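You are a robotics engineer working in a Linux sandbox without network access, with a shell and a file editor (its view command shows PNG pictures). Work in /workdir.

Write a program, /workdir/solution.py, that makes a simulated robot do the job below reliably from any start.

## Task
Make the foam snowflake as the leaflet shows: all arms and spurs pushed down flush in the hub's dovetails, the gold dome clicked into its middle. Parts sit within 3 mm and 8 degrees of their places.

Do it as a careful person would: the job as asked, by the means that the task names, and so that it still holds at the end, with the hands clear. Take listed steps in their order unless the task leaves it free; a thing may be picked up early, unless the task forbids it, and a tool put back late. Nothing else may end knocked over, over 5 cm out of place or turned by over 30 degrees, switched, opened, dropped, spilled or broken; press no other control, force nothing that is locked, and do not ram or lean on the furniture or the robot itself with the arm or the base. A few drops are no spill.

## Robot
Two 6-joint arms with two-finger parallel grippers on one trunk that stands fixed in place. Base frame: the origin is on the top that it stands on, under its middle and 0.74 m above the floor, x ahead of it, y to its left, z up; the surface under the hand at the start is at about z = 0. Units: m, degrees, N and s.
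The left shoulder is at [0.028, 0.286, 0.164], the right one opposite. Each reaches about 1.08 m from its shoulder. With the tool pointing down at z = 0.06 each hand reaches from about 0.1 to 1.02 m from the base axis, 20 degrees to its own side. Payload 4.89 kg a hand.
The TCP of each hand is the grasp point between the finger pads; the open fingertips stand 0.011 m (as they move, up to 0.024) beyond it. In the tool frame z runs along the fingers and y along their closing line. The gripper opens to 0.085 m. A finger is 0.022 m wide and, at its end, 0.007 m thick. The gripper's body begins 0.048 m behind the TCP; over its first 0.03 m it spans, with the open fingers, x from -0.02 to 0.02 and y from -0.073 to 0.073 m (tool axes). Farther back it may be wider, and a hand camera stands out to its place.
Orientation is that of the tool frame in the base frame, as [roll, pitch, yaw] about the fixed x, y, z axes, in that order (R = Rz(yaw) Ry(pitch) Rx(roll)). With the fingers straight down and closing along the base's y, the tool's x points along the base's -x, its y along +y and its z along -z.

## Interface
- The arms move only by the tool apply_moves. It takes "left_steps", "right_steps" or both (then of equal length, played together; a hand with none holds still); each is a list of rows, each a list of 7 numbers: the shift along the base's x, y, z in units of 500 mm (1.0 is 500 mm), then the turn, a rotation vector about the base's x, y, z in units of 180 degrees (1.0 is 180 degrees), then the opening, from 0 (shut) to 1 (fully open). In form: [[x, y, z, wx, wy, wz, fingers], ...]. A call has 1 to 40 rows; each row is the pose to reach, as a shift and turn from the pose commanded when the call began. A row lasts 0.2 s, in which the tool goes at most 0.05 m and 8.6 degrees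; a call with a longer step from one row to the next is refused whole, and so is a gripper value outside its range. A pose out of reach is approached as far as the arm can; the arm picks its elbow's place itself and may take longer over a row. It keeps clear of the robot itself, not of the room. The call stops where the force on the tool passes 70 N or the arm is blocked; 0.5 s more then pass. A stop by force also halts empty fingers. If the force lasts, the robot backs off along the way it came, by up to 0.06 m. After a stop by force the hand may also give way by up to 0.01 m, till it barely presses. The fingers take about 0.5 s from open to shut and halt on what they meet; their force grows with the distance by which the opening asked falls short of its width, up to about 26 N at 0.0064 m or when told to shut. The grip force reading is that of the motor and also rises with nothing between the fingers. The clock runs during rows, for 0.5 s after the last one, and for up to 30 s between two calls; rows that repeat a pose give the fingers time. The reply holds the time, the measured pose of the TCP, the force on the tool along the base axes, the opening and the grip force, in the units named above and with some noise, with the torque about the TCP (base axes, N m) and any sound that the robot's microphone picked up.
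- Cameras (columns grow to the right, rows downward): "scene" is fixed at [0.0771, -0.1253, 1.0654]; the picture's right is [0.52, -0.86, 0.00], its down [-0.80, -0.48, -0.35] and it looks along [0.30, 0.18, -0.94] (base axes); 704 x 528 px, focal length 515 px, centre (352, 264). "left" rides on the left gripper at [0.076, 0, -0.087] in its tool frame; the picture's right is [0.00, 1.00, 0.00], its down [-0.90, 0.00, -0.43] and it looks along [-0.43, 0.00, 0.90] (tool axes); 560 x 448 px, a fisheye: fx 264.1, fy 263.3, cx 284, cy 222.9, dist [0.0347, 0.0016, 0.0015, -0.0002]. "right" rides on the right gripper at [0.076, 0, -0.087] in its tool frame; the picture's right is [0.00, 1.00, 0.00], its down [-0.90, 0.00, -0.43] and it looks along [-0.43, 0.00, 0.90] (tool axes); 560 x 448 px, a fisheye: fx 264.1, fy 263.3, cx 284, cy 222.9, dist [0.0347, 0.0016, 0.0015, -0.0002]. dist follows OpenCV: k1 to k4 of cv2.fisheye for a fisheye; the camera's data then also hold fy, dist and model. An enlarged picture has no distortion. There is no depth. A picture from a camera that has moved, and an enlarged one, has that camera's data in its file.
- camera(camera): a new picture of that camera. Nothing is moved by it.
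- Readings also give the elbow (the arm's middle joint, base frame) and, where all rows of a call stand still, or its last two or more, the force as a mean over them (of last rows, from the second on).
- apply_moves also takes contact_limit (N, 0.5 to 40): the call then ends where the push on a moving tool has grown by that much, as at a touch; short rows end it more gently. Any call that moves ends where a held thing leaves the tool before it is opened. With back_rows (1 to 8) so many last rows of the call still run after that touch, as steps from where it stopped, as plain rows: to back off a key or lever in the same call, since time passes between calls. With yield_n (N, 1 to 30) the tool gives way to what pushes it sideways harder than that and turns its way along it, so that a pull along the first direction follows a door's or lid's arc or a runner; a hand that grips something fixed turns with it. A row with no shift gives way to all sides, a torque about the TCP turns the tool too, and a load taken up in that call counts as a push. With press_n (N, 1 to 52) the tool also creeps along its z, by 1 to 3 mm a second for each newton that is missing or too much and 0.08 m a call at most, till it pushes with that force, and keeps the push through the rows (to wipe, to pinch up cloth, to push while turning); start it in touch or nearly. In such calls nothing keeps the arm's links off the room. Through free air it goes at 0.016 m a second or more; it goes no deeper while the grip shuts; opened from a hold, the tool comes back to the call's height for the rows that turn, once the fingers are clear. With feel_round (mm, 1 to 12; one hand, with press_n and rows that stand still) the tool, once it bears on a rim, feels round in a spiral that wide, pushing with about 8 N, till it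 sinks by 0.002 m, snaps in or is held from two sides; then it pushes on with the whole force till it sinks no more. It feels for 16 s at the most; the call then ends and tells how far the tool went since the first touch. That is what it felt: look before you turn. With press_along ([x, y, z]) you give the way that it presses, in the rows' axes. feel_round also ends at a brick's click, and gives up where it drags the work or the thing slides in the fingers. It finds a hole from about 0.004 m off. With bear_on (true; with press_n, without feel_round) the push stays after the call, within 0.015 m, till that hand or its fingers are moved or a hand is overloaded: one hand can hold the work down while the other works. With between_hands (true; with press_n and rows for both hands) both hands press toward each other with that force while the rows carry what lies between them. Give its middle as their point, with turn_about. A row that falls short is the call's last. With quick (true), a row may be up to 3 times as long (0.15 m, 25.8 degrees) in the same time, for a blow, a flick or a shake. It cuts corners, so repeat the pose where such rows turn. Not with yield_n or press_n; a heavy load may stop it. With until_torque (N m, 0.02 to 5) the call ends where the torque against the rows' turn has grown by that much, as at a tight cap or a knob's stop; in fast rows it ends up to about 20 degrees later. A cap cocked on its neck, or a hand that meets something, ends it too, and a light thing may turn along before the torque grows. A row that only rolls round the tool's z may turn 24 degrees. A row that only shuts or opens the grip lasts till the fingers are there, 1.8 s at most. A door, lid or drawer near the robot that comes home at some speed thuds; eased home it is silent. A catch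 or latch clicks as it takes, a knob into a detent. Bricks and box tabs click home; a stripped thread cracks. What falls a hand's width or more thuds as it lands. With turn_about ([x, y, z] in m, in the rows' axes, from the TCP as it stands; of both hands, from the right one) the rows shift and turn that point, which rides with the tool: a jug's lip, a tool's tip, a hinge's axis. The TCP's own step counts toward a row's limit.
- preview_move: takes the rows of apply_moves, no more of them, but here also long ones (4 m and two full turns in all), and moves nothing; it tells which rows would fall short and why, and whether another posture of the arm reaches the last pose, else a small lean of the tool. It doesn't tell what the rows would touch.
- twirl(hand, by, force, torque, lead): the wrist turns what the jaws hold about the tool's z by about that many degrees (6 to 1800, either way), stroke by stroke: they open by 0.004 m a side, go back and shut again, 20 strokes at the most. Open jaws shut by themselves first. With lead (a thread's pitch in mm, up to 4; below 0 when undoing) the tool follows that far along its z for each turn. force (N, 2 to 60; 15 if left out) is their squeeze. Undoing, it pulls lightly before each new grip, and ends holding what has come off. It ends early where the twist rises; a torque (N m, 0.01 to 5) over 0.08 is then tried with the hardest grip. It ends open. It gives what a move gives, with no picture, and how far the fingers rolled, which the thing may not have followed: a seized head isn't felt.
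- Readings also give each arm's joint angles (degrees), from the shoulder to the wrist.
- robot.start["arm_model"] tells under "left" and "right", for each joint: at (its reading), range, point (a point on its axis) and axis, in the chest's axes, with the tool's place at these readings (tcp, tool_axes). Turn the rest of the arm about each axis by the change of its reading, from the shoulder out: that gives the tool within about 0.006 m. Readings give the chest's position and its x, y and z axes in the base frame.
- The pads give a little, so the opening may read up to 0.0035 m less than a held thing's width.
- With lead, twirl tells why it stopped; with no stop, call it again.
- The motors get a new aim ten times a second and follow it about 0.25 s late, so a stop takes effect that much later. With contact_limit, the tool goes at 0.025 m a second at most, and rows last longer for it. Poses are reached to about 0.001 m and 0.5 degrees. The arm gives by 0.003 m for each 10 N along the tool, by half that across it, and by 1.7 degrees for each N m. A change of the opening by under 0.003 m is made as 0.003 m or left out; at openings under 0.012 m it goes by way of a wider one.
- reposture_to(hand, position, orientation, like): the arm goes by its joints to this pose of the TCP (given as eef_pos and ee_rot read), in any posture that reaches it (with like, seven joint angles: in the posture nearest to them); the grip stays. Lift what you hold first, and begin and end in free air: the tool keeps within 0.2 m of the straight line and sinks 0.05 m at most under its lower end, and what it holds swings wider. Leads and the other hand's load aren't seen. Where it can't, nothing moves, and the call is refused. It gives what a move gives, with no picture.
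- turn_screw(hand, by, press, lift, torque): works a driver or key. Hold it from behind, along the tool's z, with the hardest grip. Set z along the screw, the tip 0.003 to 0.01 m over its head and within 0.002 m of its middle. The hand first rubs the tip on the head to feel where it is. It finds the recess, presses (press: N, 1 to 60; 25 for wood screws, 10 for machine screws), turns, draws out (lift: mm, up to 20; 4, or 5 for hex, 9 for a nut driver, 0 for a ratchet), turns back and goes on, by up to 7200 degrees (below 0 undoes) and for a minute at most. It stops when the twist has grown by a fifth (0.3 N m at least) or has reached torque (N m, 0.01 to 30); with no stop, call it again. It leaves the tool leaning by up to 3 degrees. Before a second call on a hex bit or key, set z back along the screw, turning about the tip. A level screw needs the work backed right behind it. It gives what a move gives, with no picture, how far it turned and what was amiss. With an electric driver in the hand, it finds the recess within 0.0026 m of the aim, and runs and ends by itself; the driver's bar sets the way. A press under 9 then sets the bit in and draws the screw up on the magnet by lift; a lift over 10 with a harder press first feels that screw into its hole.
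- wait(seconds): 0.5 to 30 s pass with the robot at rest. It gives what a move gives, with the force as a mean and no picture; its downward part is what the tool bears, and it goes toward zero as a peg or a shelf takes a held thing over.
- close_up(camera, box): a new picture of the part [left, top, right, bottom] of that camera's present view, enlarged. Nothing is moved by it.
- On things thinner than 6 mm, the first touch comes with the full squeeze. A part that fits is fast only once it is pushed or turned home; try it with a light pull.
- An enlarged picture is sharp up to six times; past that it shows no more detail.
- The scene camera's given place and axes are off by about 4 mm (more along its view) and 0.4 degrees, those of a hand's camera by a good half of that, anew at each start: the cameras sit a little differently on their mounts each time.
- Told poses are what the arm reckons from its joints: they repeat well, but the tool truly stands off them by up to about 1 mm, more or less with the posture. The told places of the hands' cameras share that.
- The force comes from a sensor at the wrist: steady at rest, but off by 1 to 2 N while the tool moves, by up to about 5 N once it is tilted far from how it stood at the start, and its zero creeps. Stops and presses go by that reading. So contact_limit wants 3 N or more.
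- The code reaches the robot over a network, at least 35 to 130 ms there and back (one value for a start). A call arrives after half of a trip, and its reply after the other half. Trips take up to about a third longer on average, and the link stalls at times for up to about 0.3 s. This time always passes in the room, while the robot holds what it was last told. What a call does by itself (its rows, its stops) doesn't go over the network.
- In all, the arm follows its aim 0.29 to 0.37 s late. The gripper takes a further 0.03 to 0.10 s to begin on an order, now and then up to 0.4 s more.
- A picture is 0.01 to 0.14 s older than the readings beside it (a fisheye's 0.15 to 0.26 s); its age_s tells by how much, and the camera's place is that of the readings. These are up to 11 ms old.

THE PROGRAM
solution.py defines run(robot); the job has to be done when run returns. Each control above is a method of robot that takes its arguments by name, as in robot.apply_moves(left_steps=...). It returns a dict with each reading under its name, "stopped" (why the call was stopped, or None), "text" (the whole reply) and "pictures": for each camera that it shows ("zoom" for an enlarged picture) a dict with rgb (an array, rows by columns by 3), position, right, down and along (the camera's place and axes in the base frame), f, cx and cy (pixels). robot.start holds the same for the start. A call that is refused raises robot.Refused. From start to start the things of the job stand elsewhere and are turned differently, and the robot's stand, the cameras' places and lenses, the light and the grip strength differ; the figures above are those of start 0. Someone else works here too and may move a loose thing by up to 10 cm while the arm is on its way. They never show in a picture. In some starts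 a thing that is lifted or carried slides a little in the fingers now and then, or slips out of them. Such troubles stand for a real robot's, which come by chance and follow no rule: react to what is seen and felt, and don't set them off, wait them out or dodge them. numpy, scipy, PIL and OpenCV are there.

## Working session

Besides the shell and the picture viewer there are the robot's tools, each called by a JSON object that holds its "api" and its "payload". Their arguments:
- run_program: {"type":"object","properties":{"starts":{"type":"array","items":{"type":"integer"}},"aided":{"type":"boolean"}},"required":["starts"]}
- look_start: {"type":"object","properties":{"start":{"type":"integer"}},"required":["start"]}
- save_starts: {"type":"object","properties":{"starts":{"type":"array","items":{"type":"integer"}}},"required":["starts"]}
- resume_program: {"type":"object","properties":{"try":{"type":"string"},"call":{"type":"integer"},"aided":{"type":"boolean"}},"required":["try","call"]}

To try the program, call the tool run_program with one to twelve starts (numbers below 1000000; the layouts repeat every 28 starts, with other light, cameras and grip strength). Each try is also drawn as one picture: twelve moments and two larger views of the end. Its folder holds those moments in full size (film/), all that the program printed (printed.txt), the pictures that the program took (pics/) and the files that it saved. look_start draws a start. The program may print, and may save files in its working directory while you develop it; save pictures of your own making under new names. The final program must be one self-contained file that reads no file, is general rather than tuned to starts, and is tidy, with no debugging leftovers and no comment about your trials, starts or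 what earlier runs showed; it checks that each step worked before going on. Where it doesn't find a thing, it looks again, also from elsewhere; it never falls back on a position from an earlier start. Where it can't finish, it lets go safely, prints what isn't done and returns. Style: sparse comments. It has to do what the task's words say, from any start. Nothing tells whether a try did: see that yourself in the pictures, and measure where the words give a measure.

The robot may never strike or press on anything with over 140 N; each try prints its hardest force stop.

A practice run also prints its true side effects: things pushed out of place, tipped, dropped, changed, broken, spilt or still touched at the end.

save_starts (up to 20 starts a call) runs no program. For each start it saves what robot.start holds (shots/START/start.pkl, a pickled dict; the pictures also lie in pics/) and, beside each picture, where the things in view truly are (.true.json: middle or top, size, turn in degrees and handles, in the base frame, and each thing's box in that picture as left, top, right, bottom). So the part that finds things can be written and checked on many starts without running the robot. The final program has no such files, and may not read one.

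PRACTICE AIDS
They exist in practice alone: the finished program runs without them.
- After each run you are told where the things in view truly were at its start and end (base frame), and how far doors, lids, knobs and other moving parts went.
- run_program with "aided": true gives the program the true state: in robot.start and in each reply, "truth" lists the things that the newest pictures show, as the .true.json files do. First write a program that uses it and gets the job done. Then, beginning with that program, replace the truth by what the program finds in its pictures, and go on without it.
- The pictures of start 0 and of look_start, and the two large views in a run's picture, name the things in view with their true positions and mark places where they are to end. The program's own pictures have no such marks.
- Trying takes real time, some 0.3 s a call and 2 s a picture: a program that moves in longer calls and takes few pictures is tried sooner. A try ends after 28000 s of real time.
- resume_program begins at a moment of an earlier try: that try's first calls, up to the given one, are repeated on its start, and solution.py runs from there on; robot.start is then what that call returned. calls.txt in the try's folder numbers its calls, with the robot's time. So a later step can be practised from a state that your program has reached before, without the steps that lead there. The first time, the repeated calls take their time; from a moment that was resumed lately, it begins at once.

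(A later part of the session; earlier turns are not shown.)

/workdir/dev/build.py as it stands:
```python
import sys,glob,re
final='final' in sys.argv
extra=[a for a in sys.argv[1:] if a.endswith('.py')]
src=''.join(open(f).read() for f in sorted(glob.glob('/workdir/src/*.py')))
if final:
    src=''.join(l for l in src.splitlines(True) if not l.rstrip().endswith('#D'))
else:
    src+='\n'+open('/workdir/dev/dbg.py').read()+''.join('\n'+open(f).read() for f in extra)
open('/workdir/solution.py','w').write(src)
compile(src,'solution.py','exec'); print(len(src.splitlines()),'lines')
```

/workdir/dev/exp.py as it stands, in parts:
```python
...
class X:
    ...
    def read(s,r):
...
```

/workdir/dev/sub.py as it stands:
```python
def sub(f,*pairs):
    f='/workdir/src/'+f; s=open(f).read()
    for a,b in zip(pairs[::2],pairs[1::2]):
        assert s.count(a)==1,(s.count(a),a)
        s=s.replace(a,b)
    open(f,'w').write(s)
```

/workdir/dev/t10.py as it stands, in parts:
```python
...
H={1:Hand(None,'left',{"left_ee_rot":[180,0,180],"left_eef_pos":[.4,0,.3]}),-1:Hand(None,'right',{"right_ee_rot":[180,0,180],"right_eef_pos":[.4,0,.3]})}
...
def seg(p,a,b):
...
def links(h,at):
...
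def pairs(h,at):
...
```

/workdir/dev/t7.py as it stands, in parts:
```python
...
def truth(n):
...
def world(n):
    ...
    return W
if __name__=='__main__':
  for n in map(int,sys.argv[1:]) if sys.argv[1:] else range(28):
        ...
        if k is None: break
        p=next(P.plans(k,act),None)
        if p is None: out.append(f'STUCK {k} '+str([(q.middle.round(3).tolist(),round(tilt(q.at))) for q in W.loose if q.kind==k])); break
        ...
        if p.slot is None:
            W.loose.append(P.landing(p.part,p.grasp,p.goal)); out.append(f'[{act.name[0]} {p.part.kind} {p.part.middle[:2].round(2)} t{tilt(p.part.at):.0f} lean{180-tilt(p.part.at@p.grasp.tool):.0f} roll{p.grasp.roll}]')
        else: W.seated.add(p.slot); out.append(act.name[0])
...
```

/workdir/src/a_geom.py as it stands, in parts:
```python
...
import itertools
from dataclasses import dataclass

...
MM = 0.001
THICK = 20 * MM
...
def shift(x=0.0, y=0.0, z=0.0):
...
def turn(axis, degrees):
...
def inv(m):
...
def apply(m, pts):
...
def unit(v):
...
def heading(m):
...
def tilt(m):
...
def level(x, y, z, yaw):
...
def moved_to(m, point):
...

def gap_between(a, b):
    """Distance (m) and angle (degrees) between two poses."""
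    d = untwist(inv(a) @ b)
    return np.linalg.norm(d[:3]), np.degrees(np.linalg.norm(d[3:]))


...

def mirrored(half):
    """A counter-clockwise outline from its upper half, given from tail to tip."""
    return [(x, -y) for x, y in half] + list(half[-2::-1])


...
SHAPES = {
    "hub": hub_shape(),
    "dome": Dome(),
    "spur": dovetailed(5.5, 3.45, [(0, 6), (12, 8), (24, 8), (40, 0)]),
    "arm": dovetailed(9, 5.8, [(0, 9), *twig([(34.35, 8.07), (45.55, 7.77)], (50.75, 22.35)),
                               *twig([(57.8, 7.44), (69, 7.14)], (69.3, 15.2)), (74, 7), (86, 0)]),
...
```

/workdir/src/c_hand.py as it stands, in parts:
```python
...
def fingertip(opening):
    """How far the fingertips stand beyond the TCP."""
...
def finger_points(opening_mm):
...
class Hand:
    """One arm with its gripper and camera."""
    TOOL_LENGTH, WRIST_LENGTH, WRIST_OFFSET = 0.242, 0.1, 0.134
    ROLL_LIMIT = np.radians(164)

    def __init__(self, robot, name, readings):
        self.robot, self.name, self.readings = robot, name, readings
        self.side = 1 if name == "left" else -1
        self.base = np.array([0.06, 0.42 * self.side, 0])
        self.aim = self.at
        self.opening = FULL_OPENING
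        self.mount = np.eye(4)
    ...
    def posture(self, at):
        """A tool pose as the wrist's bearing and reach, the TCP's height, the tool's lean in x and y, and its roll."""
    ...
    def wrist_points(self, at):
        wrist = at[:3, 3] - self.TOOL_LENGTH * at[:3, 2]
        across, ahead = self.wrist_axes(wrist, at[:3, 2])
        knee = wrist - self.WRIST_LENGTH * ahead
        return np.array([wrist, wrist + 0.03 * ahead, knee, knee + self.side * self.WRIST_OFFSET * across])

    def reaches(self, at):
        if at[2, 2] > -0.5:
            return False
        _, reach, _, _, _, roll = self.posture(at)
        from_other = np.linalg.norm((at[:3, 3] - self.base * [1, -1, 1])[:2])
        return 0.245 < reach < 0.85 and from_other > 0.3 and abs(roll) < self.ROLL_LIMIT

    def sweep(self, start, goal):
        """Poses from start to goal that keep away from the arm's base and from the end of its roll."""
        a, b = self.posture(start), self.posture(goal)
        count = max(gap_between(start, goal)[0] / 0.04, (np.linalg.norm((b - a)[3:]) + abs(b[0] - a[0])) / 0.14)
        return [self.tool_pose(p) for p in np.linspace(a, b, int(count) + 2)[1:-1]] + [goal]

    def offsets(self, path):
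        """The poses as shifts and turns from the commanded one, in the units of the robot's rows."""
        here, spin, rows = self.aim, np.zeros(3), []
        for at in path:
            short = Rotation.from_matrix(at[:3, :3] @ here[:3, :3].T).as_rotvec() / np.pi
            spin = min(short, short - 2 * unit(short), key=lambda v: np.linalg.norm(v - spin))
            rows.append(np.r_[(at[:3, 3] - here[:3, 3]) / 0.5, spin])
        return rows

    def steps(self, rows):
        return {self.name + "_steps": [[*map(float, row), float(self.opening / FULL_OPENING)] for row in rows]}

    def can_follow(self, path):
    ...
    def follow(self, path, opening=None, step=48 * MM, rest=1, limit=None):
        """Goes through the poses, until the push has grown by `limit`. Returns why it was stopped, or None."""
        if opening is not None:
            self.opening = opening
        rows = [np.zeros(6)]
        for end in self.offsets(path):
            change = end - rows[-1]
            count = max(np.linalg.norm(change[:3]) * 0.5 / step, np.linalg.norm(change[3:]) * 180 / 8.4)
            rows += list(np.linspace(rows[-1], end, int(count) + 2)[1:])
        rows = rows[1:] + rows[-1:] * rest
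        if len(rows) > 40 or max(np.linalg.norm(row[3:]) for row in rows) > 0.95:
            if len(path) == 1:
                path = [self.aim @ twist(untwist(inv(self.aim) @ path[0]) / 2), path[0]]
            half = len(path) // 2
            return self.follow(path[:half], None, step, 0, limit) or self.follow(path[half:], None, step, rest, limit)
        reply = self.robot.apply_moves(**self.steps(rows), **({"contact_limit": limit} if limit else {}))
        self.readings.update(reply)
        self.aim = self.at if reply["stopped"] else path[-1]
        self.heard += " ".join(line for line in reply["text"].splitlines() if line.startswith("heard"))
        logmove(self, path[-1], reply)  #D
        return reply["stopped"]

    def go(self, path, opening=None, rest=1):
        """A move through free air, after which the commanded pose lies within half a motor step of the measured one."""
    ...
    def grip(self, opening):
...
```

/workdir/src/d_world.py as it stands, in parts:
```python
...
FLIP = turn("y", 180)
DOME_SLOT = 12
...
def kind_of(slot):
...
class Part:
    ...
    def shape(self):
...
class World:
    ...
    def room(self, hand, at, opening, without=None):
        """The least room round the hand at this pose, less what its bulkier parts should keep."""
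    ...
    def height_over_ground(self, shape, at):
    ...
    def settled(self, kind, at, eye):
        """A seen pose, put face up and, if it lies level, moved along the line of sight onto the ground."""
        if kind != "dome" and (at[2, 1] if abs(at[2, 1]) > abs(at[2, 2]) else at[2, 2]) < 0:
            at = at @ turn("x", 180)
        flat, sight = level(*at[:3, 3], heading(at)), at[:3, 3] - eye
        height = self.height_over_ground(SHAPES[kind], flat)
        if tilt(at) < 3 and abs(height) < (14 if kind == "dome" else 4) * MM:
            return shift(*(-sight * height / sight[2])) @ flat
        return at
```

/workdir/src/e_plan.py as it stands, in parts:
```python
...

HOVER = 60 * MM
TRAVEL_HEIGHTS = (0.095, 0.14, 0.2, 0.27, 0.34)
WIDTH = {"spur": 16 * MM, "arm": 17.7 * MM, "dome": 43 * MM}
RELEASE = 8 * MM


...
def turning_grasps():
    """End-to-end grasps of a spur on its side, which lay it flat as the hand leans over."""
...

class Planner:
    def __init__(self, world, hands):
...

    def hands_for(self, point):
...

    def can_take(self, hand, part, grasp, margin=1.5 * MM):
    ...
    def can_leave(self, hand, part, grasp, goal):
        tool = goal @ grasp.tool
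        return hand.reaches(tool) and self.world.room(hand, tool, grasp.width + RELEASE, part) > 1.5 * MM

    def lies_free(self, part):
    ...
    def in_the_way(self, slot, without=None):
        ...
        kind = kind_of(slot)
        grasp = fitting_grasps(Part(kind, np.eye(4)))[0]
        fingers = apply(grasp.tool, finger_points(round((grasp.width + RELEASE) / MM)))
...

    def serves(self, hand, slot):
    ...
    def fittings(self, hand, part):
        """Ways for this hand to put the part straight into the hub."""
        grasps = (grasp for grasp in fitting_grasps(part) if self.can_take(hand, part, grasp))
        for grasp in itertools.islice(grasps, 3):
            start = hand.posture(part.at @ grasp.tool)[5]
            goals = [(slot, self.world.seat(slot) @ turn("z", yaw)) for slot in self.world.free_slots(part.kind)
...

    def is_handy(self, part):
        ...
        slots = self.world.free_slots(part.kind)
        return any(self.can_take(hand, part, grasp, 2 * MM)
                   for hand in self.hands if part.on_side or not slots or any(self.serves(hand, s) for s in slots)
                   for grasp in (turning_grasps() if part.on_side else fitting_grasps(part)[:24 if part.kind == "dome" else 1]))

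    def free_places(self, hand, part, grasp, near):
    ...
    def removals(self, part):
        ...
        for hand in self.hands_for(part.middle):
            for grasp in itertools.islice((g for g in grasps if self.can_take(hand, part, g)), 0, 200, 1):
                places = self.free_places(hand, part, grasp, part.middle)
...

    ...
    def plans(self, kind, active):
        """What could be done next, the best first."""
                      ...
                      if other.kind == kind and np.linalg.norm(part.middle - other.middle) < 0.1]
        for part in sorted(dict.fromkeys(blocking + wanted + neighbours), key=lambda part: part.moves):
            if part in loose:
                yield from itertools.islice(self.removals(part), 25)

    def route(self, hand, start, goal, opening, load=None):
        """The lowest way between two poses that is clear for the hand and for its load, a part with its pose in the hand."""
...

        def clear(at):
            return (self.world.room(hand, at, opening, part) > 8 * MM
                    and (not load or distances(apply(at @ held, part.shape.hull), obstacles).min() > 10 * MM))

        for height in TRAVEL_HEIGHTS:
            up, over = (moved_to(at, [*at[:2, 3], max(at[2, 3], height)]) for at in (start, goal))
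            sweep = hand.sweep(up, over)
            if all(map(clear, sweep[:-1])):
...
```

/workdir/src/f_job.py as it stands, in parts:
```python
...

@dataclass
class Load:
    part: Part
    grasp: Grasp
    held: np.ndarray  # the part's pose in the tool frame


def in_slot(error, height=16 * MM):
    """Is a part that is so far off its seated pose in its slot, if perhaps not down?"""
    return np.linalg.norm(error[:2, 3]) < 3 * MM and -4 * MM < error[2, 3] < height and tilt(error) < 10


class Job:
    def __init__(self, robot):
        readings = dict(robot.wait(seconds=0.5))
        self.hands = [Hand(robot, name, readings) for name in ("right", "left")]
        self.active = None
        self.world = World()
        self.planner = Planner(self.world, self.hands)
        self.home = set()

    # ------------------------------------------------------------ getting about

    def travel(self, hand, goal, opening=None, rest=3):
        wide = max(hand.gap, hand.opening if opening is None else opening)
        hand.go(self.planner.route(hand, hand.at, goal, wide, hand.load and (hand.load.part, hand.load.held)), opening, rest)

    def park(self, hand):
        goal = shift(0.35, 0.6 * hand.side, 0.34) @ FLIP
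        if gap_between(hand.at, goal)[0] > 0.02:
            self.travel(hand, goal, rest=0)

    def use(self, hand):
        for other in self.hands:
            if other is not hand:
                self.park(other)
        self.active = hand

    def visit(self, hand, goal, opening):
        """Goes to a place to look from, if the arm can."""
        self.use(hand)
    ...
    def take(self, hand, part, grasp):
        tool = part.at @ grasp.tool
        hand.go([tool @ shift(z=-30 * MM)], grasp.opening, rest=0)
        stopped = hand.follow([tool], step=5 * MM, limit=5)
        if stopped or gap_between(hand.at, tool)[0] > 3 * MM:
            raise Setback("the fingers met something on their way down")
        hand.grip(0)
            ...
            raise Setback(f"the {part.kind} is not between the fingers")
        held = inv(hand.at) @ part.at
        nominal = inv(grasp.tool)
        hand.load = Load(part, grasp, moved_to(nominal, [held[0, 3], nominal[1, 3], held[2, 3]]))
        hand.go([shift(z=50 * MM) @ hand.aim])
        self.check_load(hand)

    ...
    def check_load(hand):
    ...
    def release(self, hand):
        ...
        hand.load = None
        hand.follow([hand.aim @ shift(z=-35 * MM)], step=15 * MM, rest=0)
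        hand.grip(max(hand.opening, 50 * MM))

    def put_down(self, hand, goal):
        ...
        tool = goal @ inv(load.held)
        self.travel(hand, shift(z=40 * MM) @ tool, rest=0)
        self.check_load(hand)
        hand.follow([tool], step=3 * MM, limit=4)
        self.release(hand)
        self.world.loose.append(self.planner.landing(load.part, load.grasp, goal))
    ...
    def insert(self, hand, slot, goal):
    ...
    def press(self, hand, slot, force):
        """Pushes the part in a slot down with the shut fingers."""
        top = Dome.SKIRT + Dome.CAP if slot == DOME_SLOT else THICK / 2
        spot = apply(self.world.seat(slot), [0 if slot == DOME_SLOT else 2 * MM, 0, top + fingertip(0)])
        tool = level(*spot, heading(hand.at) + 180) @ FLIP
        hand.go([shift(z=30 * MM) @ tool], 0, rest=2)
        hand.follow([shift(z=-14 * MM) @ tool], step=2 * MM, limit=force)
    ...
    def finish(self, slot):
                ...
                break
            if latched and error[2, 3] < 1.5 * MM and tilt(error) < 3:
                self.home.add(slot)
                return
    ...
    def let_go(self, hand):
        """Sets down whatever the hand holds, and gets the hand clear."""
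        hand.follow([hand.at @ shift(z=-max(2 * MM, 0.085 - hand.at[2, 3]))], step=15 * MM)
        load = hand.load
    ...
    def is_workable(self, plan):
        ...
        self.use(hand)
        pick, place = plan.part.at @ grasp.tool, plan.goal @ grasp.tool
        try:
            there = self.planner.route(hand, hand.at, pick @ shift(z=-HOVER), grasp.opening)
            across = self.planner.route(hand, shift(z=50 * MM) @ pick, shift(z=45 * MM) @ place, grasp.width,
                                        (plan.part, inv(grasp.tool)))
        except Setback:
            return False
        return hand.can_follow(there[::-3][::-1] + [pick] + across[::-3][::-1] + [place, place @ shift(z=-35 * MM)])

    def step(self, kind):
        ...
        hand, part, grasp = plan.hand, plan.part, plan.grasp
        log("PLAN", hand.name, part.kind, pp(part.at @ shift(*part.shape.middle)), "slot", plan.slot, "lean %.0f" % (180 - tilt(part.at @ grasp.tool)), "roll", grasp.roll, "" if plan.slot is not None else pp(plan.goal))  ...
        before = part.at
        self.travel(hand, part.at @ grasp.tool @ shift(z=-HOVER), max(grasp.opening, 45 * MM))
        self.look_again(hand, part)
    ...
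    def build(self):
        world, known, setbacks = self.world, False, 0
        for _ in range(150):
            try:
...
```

View /tmp/m.png

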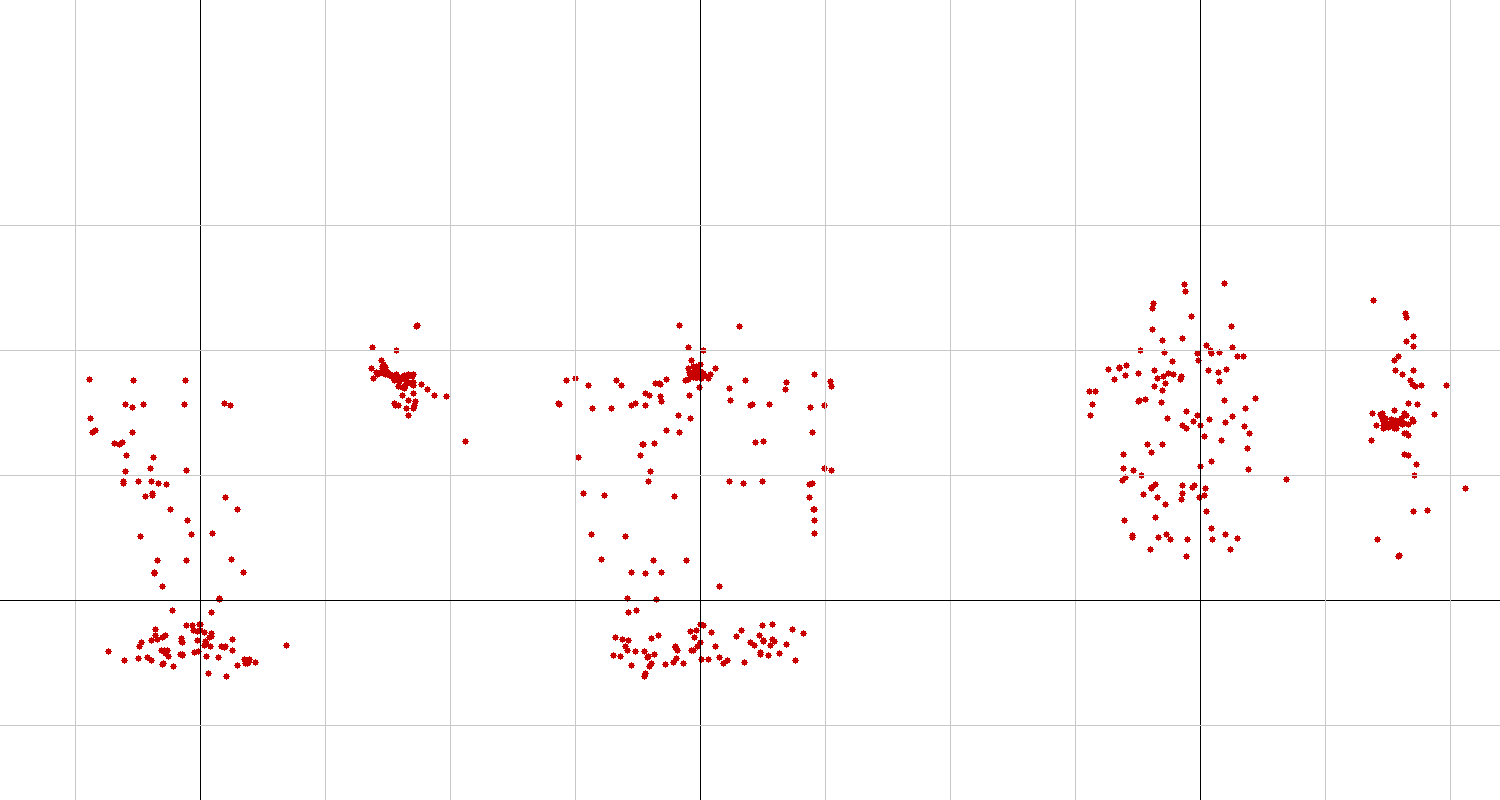

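```bash
cd /workdir && cat > dev/t11.py <<'E'
from t10 import *
R=collections.defaultdict(list)
for s,at,w in B:
    if 'body' not in w: continue
    wrist,ahead,knee,out,hub,sh,elbow=links(H[s],at); p=pairs(H[s],at)
    if min(p.values())>.06: continue
    body={'col':(hub-[0,0,.1],hub+[0,0,.02],.06),'sh':(sh-.02*out,sh+.1*out,.06),'up':(sh,sh+(elbow-sh)*.4/.425,.05)}
    mov={'f':(apply(at,finger_points(30)),0),'b':(apply(at,np.linspace([0,0,-.14],[0,0,-.095],5)),.04),'c':(apply(at,[[.076,0,-.097]]),.012)}
    q={(k,j):seg(p,a,b).min()-r-s for k,(p,r) in mov.items() for j,(a,b,s) in body.items()}
    q.update({k:v for k,v in p.items() if k[0][0]=='w'})
    k=min(q,key=q.get); R[k].append(q[k]*1000)
for k,v in R.items(): print(k,len(v),np.percentile(v,[0,10,50,90,100]).round(0))
E
python dev/t11.py
```

```text
('w1', 'col') 82 [37. 38. 39. 41. 48.]
('f', 'col') 60 [13. 26. 39. 47. 48.]
('c', 'sh') 69 [18. 24. 31. 37. 48.]
('w2', 'up') 18 [36. 37. 40. 42. 43.]
('f', 'sh') 73 [ 9. 23. 36. 45. 51.]
('b', 'sh') 10 [32. 35. 41. 46. 47.]
('c', 'col') 1 [33. 33. 33. 33. 33.]
```

```bash
cd /workdir && python - <<'E'
import sys; sys.path.insert(0,'dev')
from sub import sub
sub('a_geom.py','''def mirrored(half):''','''def from_segment(pts, a, b):
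    share = np.clip((pts - a) @ (b - a) / ((b - a) @ (b - a)), 0, 1)
    return np.linalg.norm(pts - a - share[:, None] * (b - a), axis=1)


def mirrored(half):''',
'''def gap_between(a, b):''','''def backed(tool, distance):
    return tool @ shift(z=-distance)


def gap_between(a, b):''')
sub('c_hand.py',
'''    TOOL_LENGTH, WRIST_LENGTH, WRIST_OFFSET = 0.242, 0.1, 0.134
''','''    SHOULDER_HEIGHT, UPPER_ARM, FOREARM = 0.164, 0.425, 0.392
    WRIST_OFFSET, WRIST_LENGTH, TOOL_LENGTH = 0.134, 0.1, 0.242
''',
'''        return np.array([wrist, wrist + 0.03 * ahead, knee, knee + self.side * self.WRIST_OFFSET * across])

    def reaches(self, at):
        if at[2, 2] > -0.5:
            return False
        _, reach, _, _, _, roll = self.posture(at)
        from_other = np.linalg.norm((at[:3, 3] - self.base * [1, -1, 1])[:2])
        return 0.245 < reach < 0.85 and from_other > 0.3 and abs(roll) < self.ROLL_LIMIT
''','''        return np.array([wrist, wrist + 0.03 * ahead, knee, knee + self.side * self.WRIST_OFFSET * across])

    def self_room(self, at, opening):
        """How far the wrist and the gripper keep from this arm's base, shoulder and upper arm."""
        wrist, _, knee, forearm_end = self.wrist_points(at)
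        out = unit(forearm_end - knee)
        top = self.base + [0, 0, self.SHOULDER_HEIGHT]
        shoulder = top - self.WRIST_OFFSET * out
        span = np.linalg.norm(knee - shoulder)
        cos = np.clip((self.UPPER_ARM ** 2 + span ** 2 - self.FOREARM ** 2) / (2 * span * self.UPPER_ARM), -1, 1)
        upper_arm = cos * (knee - shoulder) + np.sqrt(1 - cos ** 2) * np.cross(knee - shoulder, self.side * out)
        capsules = [(top - [0, 0, 0.1], top + [0, 0, 0.02], 0.06), (shoulder - 0.024 * out, top, 0.06),
                    (shoulder, shoulder + self.UPPER_ARM * unit(upper_arm), 0.052)]
        thick = np.r_[np.linspace(forearm_end + 0.013 * out, knee - 0.1 * (wrist - knee), 6),
                      np.linspace(knee, wrist, 4), apply(at, np.linspace([0, 0, -0.26], [0, 0, -0.095], 6))]
        thin = apply(at, np.r_[finger_points(round(opening / MM))[::3], [[0.083, 0, -0.095]]])
        return min(min(from_segment(thick, a, b).min() - 0.04, from_segment(thin, a, b).min()) - radius
                   for a, b, radius in capsules)

    def reaches(self, at, opening=30 * MM, margin=48 * MM):
        if at[2, 2] > -0.5:
            return False
        _, reach, _, _, _, roll = self.posture(at)
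        from_other = np.linalg.norm((at[:3, 3] - self.base * [1, -1, 1])[:2])
        return (0.17 < reach < 0.85 and from_other > 0.3 and abs(roll) < self.ROLL_LIMIT
                and (reach > 0.42 or self.self_room(at, opening) > margin))
''',
'''        self.aim = self.at if reply["stopped"] else path[-1]
''','''        self.aim = self.at if reply["stopped"] or gap_between(self.at, path[-1])[0] > 8 * MM else path[-1]
''')
E
cat > dev/t12.py <<'E'
from t10 import *
v=np.array([H[s].self_room(at,.03)*1000 for s,at,w in B if 'body' in w]); print(np.percentile(v,[0,5,25,50,75,90,95,98,100]).round(0))
import t7
ds=[]
for n in range(28):
    for t in t7.truth(n):
        if t['name'].split()[-1] in('arm','spur','dome'):
            c=np.array(t['centre']); d=min(np.hypot(c[0]-.06,c[1]-s*.42) for s in(1,-1))
            if d<.2: ds.append((round(d,3),n,t['name'].split()[-1],t['centre'],t['yaw'],t['tilt']))
for d in sorted(ds): print(d)
E
python dev/t12.py
```

```text
[ 13.  26.  36.  38.  41.  46.  48.  51. 178.]
(np.float64(0.117), 25, 'spur', [0.176, 0.407, 0.022], 96.0, 0)
(np.float64(0.132), 2, 'spur', [0.191, 0.403, 0.008], -118.0, 90)
(np.float64(0.135), 27, 'spur', [0.178, 0.354, 0.01], 177.0, 0)
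(np.float64(0.148), 3, 'arm', [0.186, 0.342, 0.017], 20.0, 9)
(np.float64(0.15), 12, 'arm', [0.191, 0.347, 0.022], 5.0, 0)
(np.float64(0.153), 1, 'arm', [0.213, 0.431, 0.02], 90.0, 24)
(np.float64(0.155), 0, 'spur', [0.186, 0.33, 0.01], -30.0, 0)
(np.float64(0.157), 15, 'arm', [0.217, 0.419, 0.022], -65.0, 0)
(np.float64(0.162), 23, 'spur', [0.209, 0.357, 0.022], 129.0, 0)
(np.float64(0.165), 10, 'arm', [0.215, 0.362, 0.022], -63.0, 0)
(np.float64(0.165), 16, 'spur', [0.173, 0.3, 0.01], -117.0, 0)
(np.float64(0.167), 21, 'spur', [0.208, 0.343, 0.019], 28.0, 21)
(np.float64(0.17), 5, 'arm', [0.193, -0.314, 0.018], -1.0, 9)
(np.float64(0.171), 11, 'arm', [0.223, 0.369, 0.022], 74.0, 0)
(np.float64(0.173), 15, 'spur', [0.178, 0.293, 0.01], -7.0, 0)
(np.float64(0.175), 20, 'arm', [0.215, -0.339, 0.022], -17.0, 0)
(np.float64(0.178), 10, 'spur', [0.201, -0.311, 0.022], -15.0, 0)
(np.float64(0.178), 22, 'arm', [0.174, -0.283, 0.01], 85.0, 0)
(np.float64(0.179), 13, 'arm', [0.173, 0.281, 0.01], 120.0, 0)
(np.float64(0.181), 19, 'arm', [0.196, -0.301, 0.016], 85.0, 16)
(np.float64(0.181), 25, 'arm', [0.24, 0.401, 0.022], 91.0, 0)
(np.float64(0.183), 7, 'arm', [0.234, 0.362, 0.022], -38.0, 0)
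(np.float64(0.187), 9, 'spur', [0.201, -0.297, 0.008], 94.0, 90)
(np.float64(0.187), 17, 'arm', [0.192, 0.288, 0.018], 153.0, 10)
(np.float64(0.189), 11, 'arm', [0.249, -0.416, 0.022], 142.0, 0)
(np.float64(0.191), 25, 'spur', [0.15, 0.251, 0.01], -119.0, 0)
(np.float64(0.197), 4, 'arm', [0.198, -0.279, 0.016], -98.0, 16)
(np.float64(0.197), 9, 'arm', [0.17, 0.256, 0.01], 65.0, 0)
(np.float64(0.197), 20, 'spur', [0.149, -0.244, 0.01], 55.0, 0)
(np.float64(0.197), 26, 'spur', [0.191, -0.273, 0.01], 71.0, 0)
```

```bash
cd /workdir && python - <<'E'
import sys; sys.path.insert(0,'dev')
from sub import sub
s=open('src/e_plan.py').read()
a=s.index('@dataclass\nclass Grasp'); b=s.index('class Planner')
s=s[:a]+'''@dataclass
class Grasp:
    tool: np.ndarray  # in the part's frame, once the fingers are shut
    width: float
    opening: float
    roll: float = 0  # about the part's length, when it is put down
    skew: np.ndarray = field(default_factory=lambda: np.eye(4))  # how the fingers turn the part as they shut

    def on(self, part):
        return part.at @ self.skew @ self.tool


@dataclass
class Plan:
    hand: Hand
    part: Part
    grasp: Grasp
    goal: np.ndarray
    slot: int = None


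def lifted(tool):
    return shift(z=15 * MM) @ backed(tool, 35 * MM)


def pinch(frame, width, slack, roll=0):
    """A grasp that comes down the frame's z, closes along its y, and has the fingertips at its origin."""
    return Grasp(frame @ shift(z=fingertip(width - 4 * MM)) @ FLIP, width, width + slack * MM, roll)


def leaning_pinch(x, z, yaw, pitch, askew, width, slack, base=np.eye(4), roll=0):
    """Like pinch, leaning so that the pads' lower corner stays at the height z."""
    z += 11 * abs(np.sin(np.radians(pitch))) + (width / MM / 2 + slack / 2 + 7) * abs(np.sin(np.radians(askew))) / 2
    return pinch(base @ shift(x * MM, 0, z * MM) @ turn("ZYX", (yaw, pitch, askew)), width, slack, roll)


@functools.lru_cache(maxsize=None)
def fitting_grasps(kind):
    """Grasps from which the camera sees the part's tail or peg go in."""
    if kind == "dome":
        return [leaning_pinch(0, 3, yaw, 0, 0, WIDTH[kind], slack) for slack in (18, 9) for yaw in range(0, 360, 15)]
    places = {"spur": (18, 22), "arm": (20, 22)}[kind]
    return [leaning_pinch(x, z, 0, 0, 0, WIDTH[kind], slack) for z in (-7, -3) for slack in (14, 9) for x in places]


# End-to-end grasps of a spur on its side, which lay it flat as the hand leans over.
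TURNING_GRASPS = [pinch(shift(13 * MM) @ turn("XZY", (-90, 90 * way, 25)) @ shift(-5 * MM, 0, -3.8 * MM),
                        SPUR_LENGTH, 14, roll if way < 0 else 180 - roll)
                  for roll in (10, 22) for way in (-1, 1)]


@functools.lru_cache(maxsize=None)
def ranked_grasps(kind, on_side):
    """All grasps that can take a part elsewhere, each with a measure of its risk."""
    places = {"spur": (18, 10, 24), "arm": (20, 10, 0), "dome": [0]}[kind]
    yaws = range(0, 360, 30) if kind == "dome" else (0, 180)
    width, low, base, roll = WIDTH[kind], 3 if kind == "dome" else -7, np.eye(4), 0
    if on_side:
        width, low, base, roll = THICK, -5, turn("x", -90), 90 if kind == "spur" else 55
    pitches, ranked = range(-48, 49, 12), []
    for x, up, yaw, pitch, askew, slack in itertools.product(places, (0, 4), yaws, pitches, range(-24, 25, 8), (14, 9)):
        risk = 10 * places.index(x) + 4 * up + abs(pitch) + 4 * abs(askew) - 2 * slack
        ranked.append((risk, leaning_pinch(x, low + up, yaw, pitch, askew, width, slack, base, roll)))
    if kind != "dome":
        for x, yaw, pitch, skew in itertools.product(places[:2], yaws, pitches, (-30, -15, 15, 30)):
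            grasp = leaning_pinch(x, low, yaw, pitch, 0, width, 12 + abs(skew) / 2, base, roll)
            grasp.skew = base @ shift(x * MM) @ turn("z", skew) @ shift(-x * MM) @ inv(base)
            ranked.append((10 * places.index(x) + abs(pitch) + 1.5 * abs(skew) - 20, grasp))
    if kind == "spur":
        for yaw, pitch in itertools.product((-90, 90), pitches):
            ranked.append((abs(pitch), leaning_pinch(13, low - on_side, yaw, pitch, 0, SPUR_LENGTH, 14, base, roll)))
    return ranked


def moving_grasps(part):
    ranked = sorted(ranked_grasps(part.kind, part.on_side), key=lambda item: item[0] - tilt(item[1].on(part)) / 2)
    return (TURNING_GRASPS if part.on_side and part.kind == "spur" else []) + [grasp for _, grasp in ranked]


'''+s[b:]
open('src/e_plan.py','w').write(s)
sub('e_plan.py','RELEASE = 8 * MM\n','SPUR_LENGTH = 54 * MM\nRELEASE = 8 * MM\n',
'''        tool = part.at @ grasp.tool
        return (hand.reaches(tool) and hand.reaches(tool @ shift(z=-HOVER))
                and self.world.room(hand, tool, grasp.width, part) > margin
                and all(self.world.room(hand, tool @ shift(z=-back), grasp.opening) > margin
''','''        tool = grasp.on(part)
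        return (all(hand.reaches(at, max(grasp.opening, LOOK_OPENING)) for at in (tool, backed(tool, HOVER), lifted(tool)))
                and self.world.room(hand, tool, grasp.width, part) > margin
                and all(self.world.room(hand, backed(tool, back), grasp.opening) > margin
''',
'HOVER = 60 * MM\n','HOVER, LOOK_OPENING = 60 * MM, 45 * MM\n',
'''        return hand.reaches(tool) and self.world.room(hand, tool, grasp.width + RELEASE, part) > 1.5 * MM
''','''        return (hand.reaches(tool, grasp.opening) and hand.reaches(lifted(tool), grasp.opening)
                and self.world.room(hand, tool, grasp.width + RELEASE, part) > 1.5 * MM)
''',
'fitting_grasps(Part(kind, np.eye(4)))[0]','fitting_grasps(kind)[0]',
'''        grasps = (grasp for grasp in fitting_grasps(part) if self.can_take(hand, part, grasp))
''','''        grasps = (grasp for grasp in fitting_grasps(part.kind) if not part.on_side and self.can_take(hand, part, grasp))
''',
'hand.posture(part.at @ grasp.tool)[5]','hand.posture(grasp.on(part))[5]',
'''        return any(self.can_take(hand, part, grasp, 2 * MM)
                   for hand in self.hands if part.on_side or not slots or any(self.serves(hand, s) for s in slots)
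                   for grasp in (turning_grasps() if part.on_side else fitting_grasps(part)[:24 if part.kind == "dome" else 1]))
''','''        grasps = TURNING_GRASPS if part.on_side else fitting_grasps(part.kind)[:24 if part.kind == "dome" else 1]
        return any(self.can_take(hand, part, grasp, 2 * MM) for grasp in grasps for hand in self.hands
                   if part.on_side or not slots or any(self.serves(hand, slot) for slot in slots))
''',
'self.can_take(hand, part, g)), 0, 200, 1):','self.can_take(hand, part, g)), 60):',
'''            return (self.world.room(hand, at, opening, part) > 8 * MM
''','''            return (self.world.room(hand, at, opening, part) > 8 * MM and hand.self_room(at, opening) > 45 * MM
''',
'''            up, over = (moved_to(at, [*at[:2, 3], max(at[2, 3], height)]) for at in (start, goal))
''','''            up, over = (backed(at, max(height - at[2, 3], 0) / max(-at[2, 2], 0.5)) for at in (start, goal))
''')
sub('a_geom.py','from dataclasses import dataclass','from dataclasses import dataclass, field')
sub('d_world.py','''        flat, sight = level(*at[:3, 3], heading(at)), at[:3, 3] - eye
        height = self.height_over_ground(SHAPES[kind], flat)
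        if tilt(at) < 3 and abs(height) < (14 if kind == "dome" else 4) * MM:
            return shift(*(-sight * height / sight[2])) @ flat
''','''        part = Part(kind, at)
        flat = level(*part.middle, heading(at)) @ turn("x", 90 * part.on_side) @ shift(*-part.shape.middle)
        height, sight = self.height_over_ground(part.shape, flat), part.middle - eye
        if gap_between(flat, at)[1] < (8 if part.on_side else 3) and abs(height) < (14 if kind == "dome" else 4) * MM:
            return shift(*(-sight * height / sight[2])) @ flat
''')
sub('f_job.py','''        tool = part.at @ grasp.tool
        hand.go([tool @ shift(z=-30 * MM)], grasp.opening, rest=0)
''','''        tool = grasp.on(part)
        hand.go([backed(tool, 30 * MM)], grasp.opening, rest=0)
''',
'held = inv(hand.at) @ part.at\n','held = inv(hand.at) @ part.at @ grasp.skew\n',
'hand.go([shift(z=50 * MM) @ hand.aim])','hand.go([shift(z=15 * MM) @ hand.aim, lifted(hand.aim)])',
'hand.follow([hand.aim @ shift(z=-35 * MM)], step=15 * MM, rest=0)\n        hand.grip(max(hand.opening, 50 * MM))','hand.follow([backed(hand.aim, 35 * MM)], step=15 * MM, rest=0)\n        hand.grip(max(hand.opening, 50 * MM))',
'''        self.travel(hand, shift(z=40 * MM) @ tool, rest=0)
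        self.check_load(hand)
        hand.follow([tool], step=3 * MM, limit=4)
''','''        self.travel(hand, lifted(tool), rest=0)
        self.check_load(hand)
        hand.follow([shift(z=15 * MM) @ tool, tool], step=4 * MM, limit=4)
''',
'''        pick, place = plan.part.at @ grasp.tool, plan.goal @ grasp.tool
        try:
            there = self.planner.route(hand, hand.at, pick @ shift(z=-HOVER), grasp.opening)
            across = self.planner.route(hand, shift(z=50 * MM) @ pick, shift(z=45 * MM) @ place, grasp.width,
                                        (plan.part, inv(grasp.tool)))
''','''        pick, place = grasp.on(plan.part), plan.goal @ grasp.tool
        try:
            there = self.planner.route(hand, hand.at, backed(pick, HOVER), max(grasp.opening, LOOK_OPENING))
            across = self.planner.route(hand, lifted(pick), lifted(place), grasp.width, (plan.part, inv(grasp.tool)))
''','[place, place @ shift(z=-35 * MM)])','[place, backed(place, 35 * MM)])',
'(180 - tilt(part.at @ grasp.tool)), "roll", grasp.roll,','(180 - tilt(grasp.on(part))), "roll", grasp.roll, "w %.0f skew %.0f" % (grasp.width * 1000, gap_between(np.eye(4), grasp.skew)[1]),',
'self.travel(hand, part.at @ grasp.tool @ shift(z=-HOVER), max(grasp.opening, 45 * MM))','self.travel(hand, backed(grasp.on(part), HOVER), max(grasp.opening, LOOK_OPENING))',
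'hand.follow([hand.at @ shift(z=-max(2 * MM, 0.085 - hand.at[2, 3]))], step=15 * MM)','hand.follow([backed(hand.at, max(2 * MM, 0.085 - hand.at[2, 3]))], step=15 * MM)',
'for _ in range(150):','for turn_number in range(90):\n            if turn_number == 50: return  #D')
sub('f_job.py','for turn_number in range(90):\n            if turn_number == 50: return  #D','for _ in range(90):\n            if _ == 50: return  #D')
E
sed -i 's/lean{180-tilt(p.part.at@p.grasp.tool):.0f} roll{p.grasp.roll}/lean{180-tilt(p.grasp.on(p.part)):.0f} roll{p.grasp.roll} w{p.grasp.width*1000:.0f} sk{gap_between(np.eye(4),p.grasp.skew)[1]:.0f}/' dev/t7.py
python - <<'E'
s=open('/workdir/dev/t7.py').read()
s=s.replace("p=next(P.plans(k,act),None)","p=next(filter(lambda p:routable(P,p),P.plans(k,act)),None)")
s=s.replace("if __name__=='__main__':",'''def routable(P,plan):
    hand,grasp=plan.hand,plan.grasp; pick,place=grasp.on(plan.part),plan.goal@grasp.tool
    try:
        P.route(hand,shift(.35,.2*hand.side,.1)@FLIP,backed(pick,HOVER),max(grasp.opening,LOOK_OPENING)); P.route(hand,lifted(pick),lifted(place),grasp.width,(plan.part,inv(grasp.tool))); return True
    except Setback: print('(noroute)',end=''); return False
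if __name__=='__main__':''')
open('/workdir/dev/t7.py','w').write(s)
E
(python dev/t7.py $(seq 0 2 27) > /tmp/a.txt & python dev/t7.py $(seq 1 2 27) > /tmp/b.txt; wait; cat /tmp/a.txt /tmp/b.txt)
```

```text
0 16 1.5s rrrll[l spur [0.19 0.33] t0 lean24 roll0 w16 sk0]lrrll[l arm [0.28 0.37] t0 lean0 roll0 w18 sk0]l[r arm [ 0.26 -0.3 ] t0 lean12 roll0 w18 sk0]rr
2 16 3.5s rrllr[l spur [0.19 0.4 ] t90 lean52 roll90 w20 sk0][l arm [0.3  0.48] t0 lean12 roll0 w18 sk0][l arm [0.33 0.37] t0 lean0 roll0 w18 sk0][l spur [0.26 0.39] t90 lean25 roll22 w54 sk0]lllrr[r arm [ 0.21 -0.26] t13 lean6 roll0 w18 sk0]r[l arm [0.2  0.17] t10 lean2 roll0 w18 sk0]lr
4 16 1.3s rrrllllrl[l arm [0.26 0.35] t0 lean12 roll0 w18 sk0]l[l arm [0.51 0.35] t0 lean0 roll0 w18 sk0]l[r arm [ 0.2  -0.28] t16 lean27 roll0 w18 sk0]rr
6 16 1.8s rrllr[r spur [ 0.2  -0.12] t0 lean24 roll0 w16 sk0]rllrl[l arm [0.25 0.3 ] t0 lean12 roll0 w18 sk0]l[r arm [ 0.2  -0.27] t10 lean10 roll0 w18 sk0]rr
8 16 1.4s rrlll[l arm [0.25 0.09] t0 lean0 roll0 w18 sk0][r spur [ 0.18 -0.22] t0 lean12 roll0 w16 sk0]rlllrr[l arm [0.29 0.46] t0 lean12 roll0 w18 sk0]lr
10 16 2.1s rrl[l spur [0.32 0.16] t0 lean0 roll0 w54 sk0]l[r spur [ 0.15 -0.22] t17 lean23 roll0 w54 sk0]r[r spur [ 0.2  -0.31] t0 lean36 roll0 w16 sk0]rlllrr[l arm [0.22 0.36] t0 lean36 roll0 w18 sk0]lr
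12 16 1.5s llrr[r spur [ 0.15 -0.22] t13 lean8 roll0 w16 sk0]r[l spur [0.29 0.36] t0 lean12 roll0 w16 sk0]lrrrr[l arm [0.12 0.17] t0 lean0 roll0 w18 sk0]l[l arm [0.19 0.35] t0 lean48 roll0 w18 sk0]lr
14 16 3.1s rrrrl[r spur [ 0.19 -0.01] t90 lean0 roll90 w20 sk0][r spur [ 0.26 -0.21] t90 lean25 roll158 w54 sk0]rrrrl[l arm [0.2  0.19] t12 lean8 roll0 w18 sk0]l[l arm [0.26 0.38] t0 lean14 roll0 w18 sk0]lr
16 16 5.1s rrrr[l spur [0.2  0.08] t90 lean0 roll90 w20 sk0][l spur [0.17 0.3 ] t0 lean36 roll0 w16 sk0]l[l spur [0.4  0.26] t90 lean25 roll22 w54 sk0]lllrr[r arm [ 0.29 -0.33] t0 lean0 roll0 w18 sk0]r[l arm [0.28 0.42] t0 lean8 roll0 w18 sk0]lr
18 16 3.5s rrllr[l spur [0.2  0.03] t90 lean24 roll90 w20 sk0][l spur [0.26 0.17] t90 lean25 roll22 w54 sk0]lrrl[l arm [0.18 0.25] t9 lean17 roll0 w18 sk0]l[l arm [0.25 0.34] t0 lean12 roll0 w18 sk0]l[r arm [ 0.26 -0.31] t0 lean12 roll0 w18 sk0]rr
20 16 2.0s rllll[r spur [ 0.15 -0.24] t0 lean20 roll0 w16 sk0]rrrlll[r arm [ 0.22 -0.34] t0 lean48 roll0 w18 sk0]rr
22 16 1.1s rrrllllrrll[r arm [ 0.17 -0.28] t0 lean24 roll0 w18 sk0]rr
24 16 1.2s rrrrl[l spur [0.17 0.21] t0 lean12 roll0 w16 sk0]lllrlr[r arm [ 0.26 -0.32] t0 lean12 roll0 w18 sk0]rr
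26 16 1.2s rrl[l spur [0.33 0.08] t0 lean0 roll0 w54 sk0]l[r spur [ 0.2 -0.2] t17 lean7 roll0 w16 sk0]r[r spur [ 0.19 -0.27] t0 lean12 roll0 w16 sk0]rrrrlllr
1 16 2.0s rllrl[l spur [0.3  0.46] t0 lean12 roll0 w16 sk0]lllrl[l arm [0.26 0.31] t0 lean12 roll0 w18 sk0]l[l arm [0.21 0.43] t24 lean44 roll0 w18 sk0]lr
3 16 3.4s rrrrl[r spur [ 0.18 -0.19] t0 lean12 roll0 w16 sk0]rrrll[l arm [0.19 0.34] t9 lean26 roll0 w18 sk0]l[r arm [ 0.28 -0.36] t0 lean24 roll0 w18 sk0]rr
5 16 1.4s lrrrrrrrll[l arm [0.21 0.16] t24 lean28 roll0 w18 sk0]l[r arm [ 0.19 -0.31] t9 lean40 roll0 w18 sk0]rr
7 16 1.2s rlllrlllrrr[l arm [0.23 0.36] t0 lean24 roll0 w18 sk0]lr
9 16 2.9s rlllr[r spur [ 0.2 -0.3] t90 lean25 roll22 w54 sk0]rrrr[l arm [0.17 0.26] t0 lean24 roll0 w18 sk0]l[l arm [0.48 0.32] t0 lean0 roll0 w18 sk0]l[l arm [0.29 0.36] t0 lean12 roll0 w18 sk0]lr
11 16 2.2s llrll[l spur [0.21 0.12] t0 lean20 roll0 w16 sk0]lllrr[r arm [ 0.25 -0.42] t0 lean12 roll0 w18 sk0]r[l arm [0.22 0.37] t0 lean48 roll0 w18 sk0]lr
13 16 0.9s rrrlllrrrll[l arm [0.17 0.28] t0 lean12 roll0 w18 sk0]lr
15 16 1.4s llrr[r spur [ 0.18 -0.26] t0 lean24 roll0 w16 sk0]r[l spur [0.18 0.29] t0 lean36 roll0 w16 sk0]lllrrr[l arm [0.22 0.42] t0 lean48 roll0 w18 sk0]lr
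17 16 4.4s rrrrl[l spur [0.2  0.09] t90 lean25 roll22 w54 sk0]lllrl[l arm [0.19 0.29] t10 lean16 roll0 w18 sk0]l[r arm [ 0.24 -0.29] t0 lean12 roll0 w18 sk0]rr
19 16 1.2s rrrll[l spur [0.19 0.26] t0 lean24 roll0 w16 sk0]llllrr[r arm [ 0.2 -0.3] t16 lean38 roll0 w18 sk0]rr
21 16 2.5s rllr[r spur [ 0.19 -0.24] t90 lean25 roll158 w54 sk0]r[l spur [0.21 0.34] t21 lean42 roll0 w54 sk0]lllrrr[l arm [0.19 0.23] t14 lean28 roll0 w18 sk0]lr
23 16 1.3s rrlll[l spur [0.21 0.36] t0 lean24 roll0 w16 sk0]lllrlr[r arm [ 0.26 -0.33] t0 lean12 roll0 w18 sk0]rr
25 16 2.1s llrl[l arm [0.2  0.08] t0 lean0 roll0 w18 sk0][l spur [0.15 0.25] t0 lean24 roll0 w16 sk0]l[l spur [0.18 0.41] t0 lean36 roll0 w54 sk0]lllrr[r arm [ 0.2  -0.21] t0 lean12 roll0 w18 sk0]r[l arm [0.24 0.4 ] t0 lean36 roll0 w18 sk0]lr
27 16 3.3s llll[l spur [0.18 0.35] t0 lean24 roll0 w16 sk0]l[r spur [ 0.2  -0.27] t90 lean12 roll90 w20 sk0][r arm [ 0.35 -0.26] t0 lean0 roll0 w18 sk0][r spur [ 0.26 -0.25] t90 lean25 roll22 w54 sk0]rrrrlllr
```

```bash
cd /workdir && python - <<'E'
import sys; sys.path.insert(0,'dev')
from sub import sub
sub('e_plan.py','''        for part in sorted(dict.fromkeys(blocking + wanted + neighbours), key=lambda part: part.moves):
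''','''        for part in sorted(dict.fromkeys(blocking + wanted + neighbours),
                           key=lambda part: part.moves + 2.5 * (part not in blocking + wanted)):
''')
sub('f_job.py','''            if latched and error[2, 3] < 1.5 * MM and tilt(error) < 3:
''','''            proud = (apply(error, shape.middle) - shape.middle)[2]
            if latched and ((proud < 1.5 * MM and tilt(error) < 5) or (force != 18 and proud < 2.4 * MM and tilt(error) < 7)):
''',
'''        """Pushes the part in a slot down with the shut fingers."""
''','''        """Pushes the part in a slot down with the fingertips, which the hub stops where it is flush."""
''',
'[0 if slot == DOME_SLOT else 2 * MM, 0, top + fingertip(0)]','[0, 0, top + fingertip(0)]',
'hand.go([shift(z=30 * MM) @ tool], 0, rest=2)','hand.go([shift(z=30 * MM) @ tool], 6 * MM * (kind_of(slot) == "arm"), rest=2)')
E
python dev/build.py
```

```text
1553 lines
```

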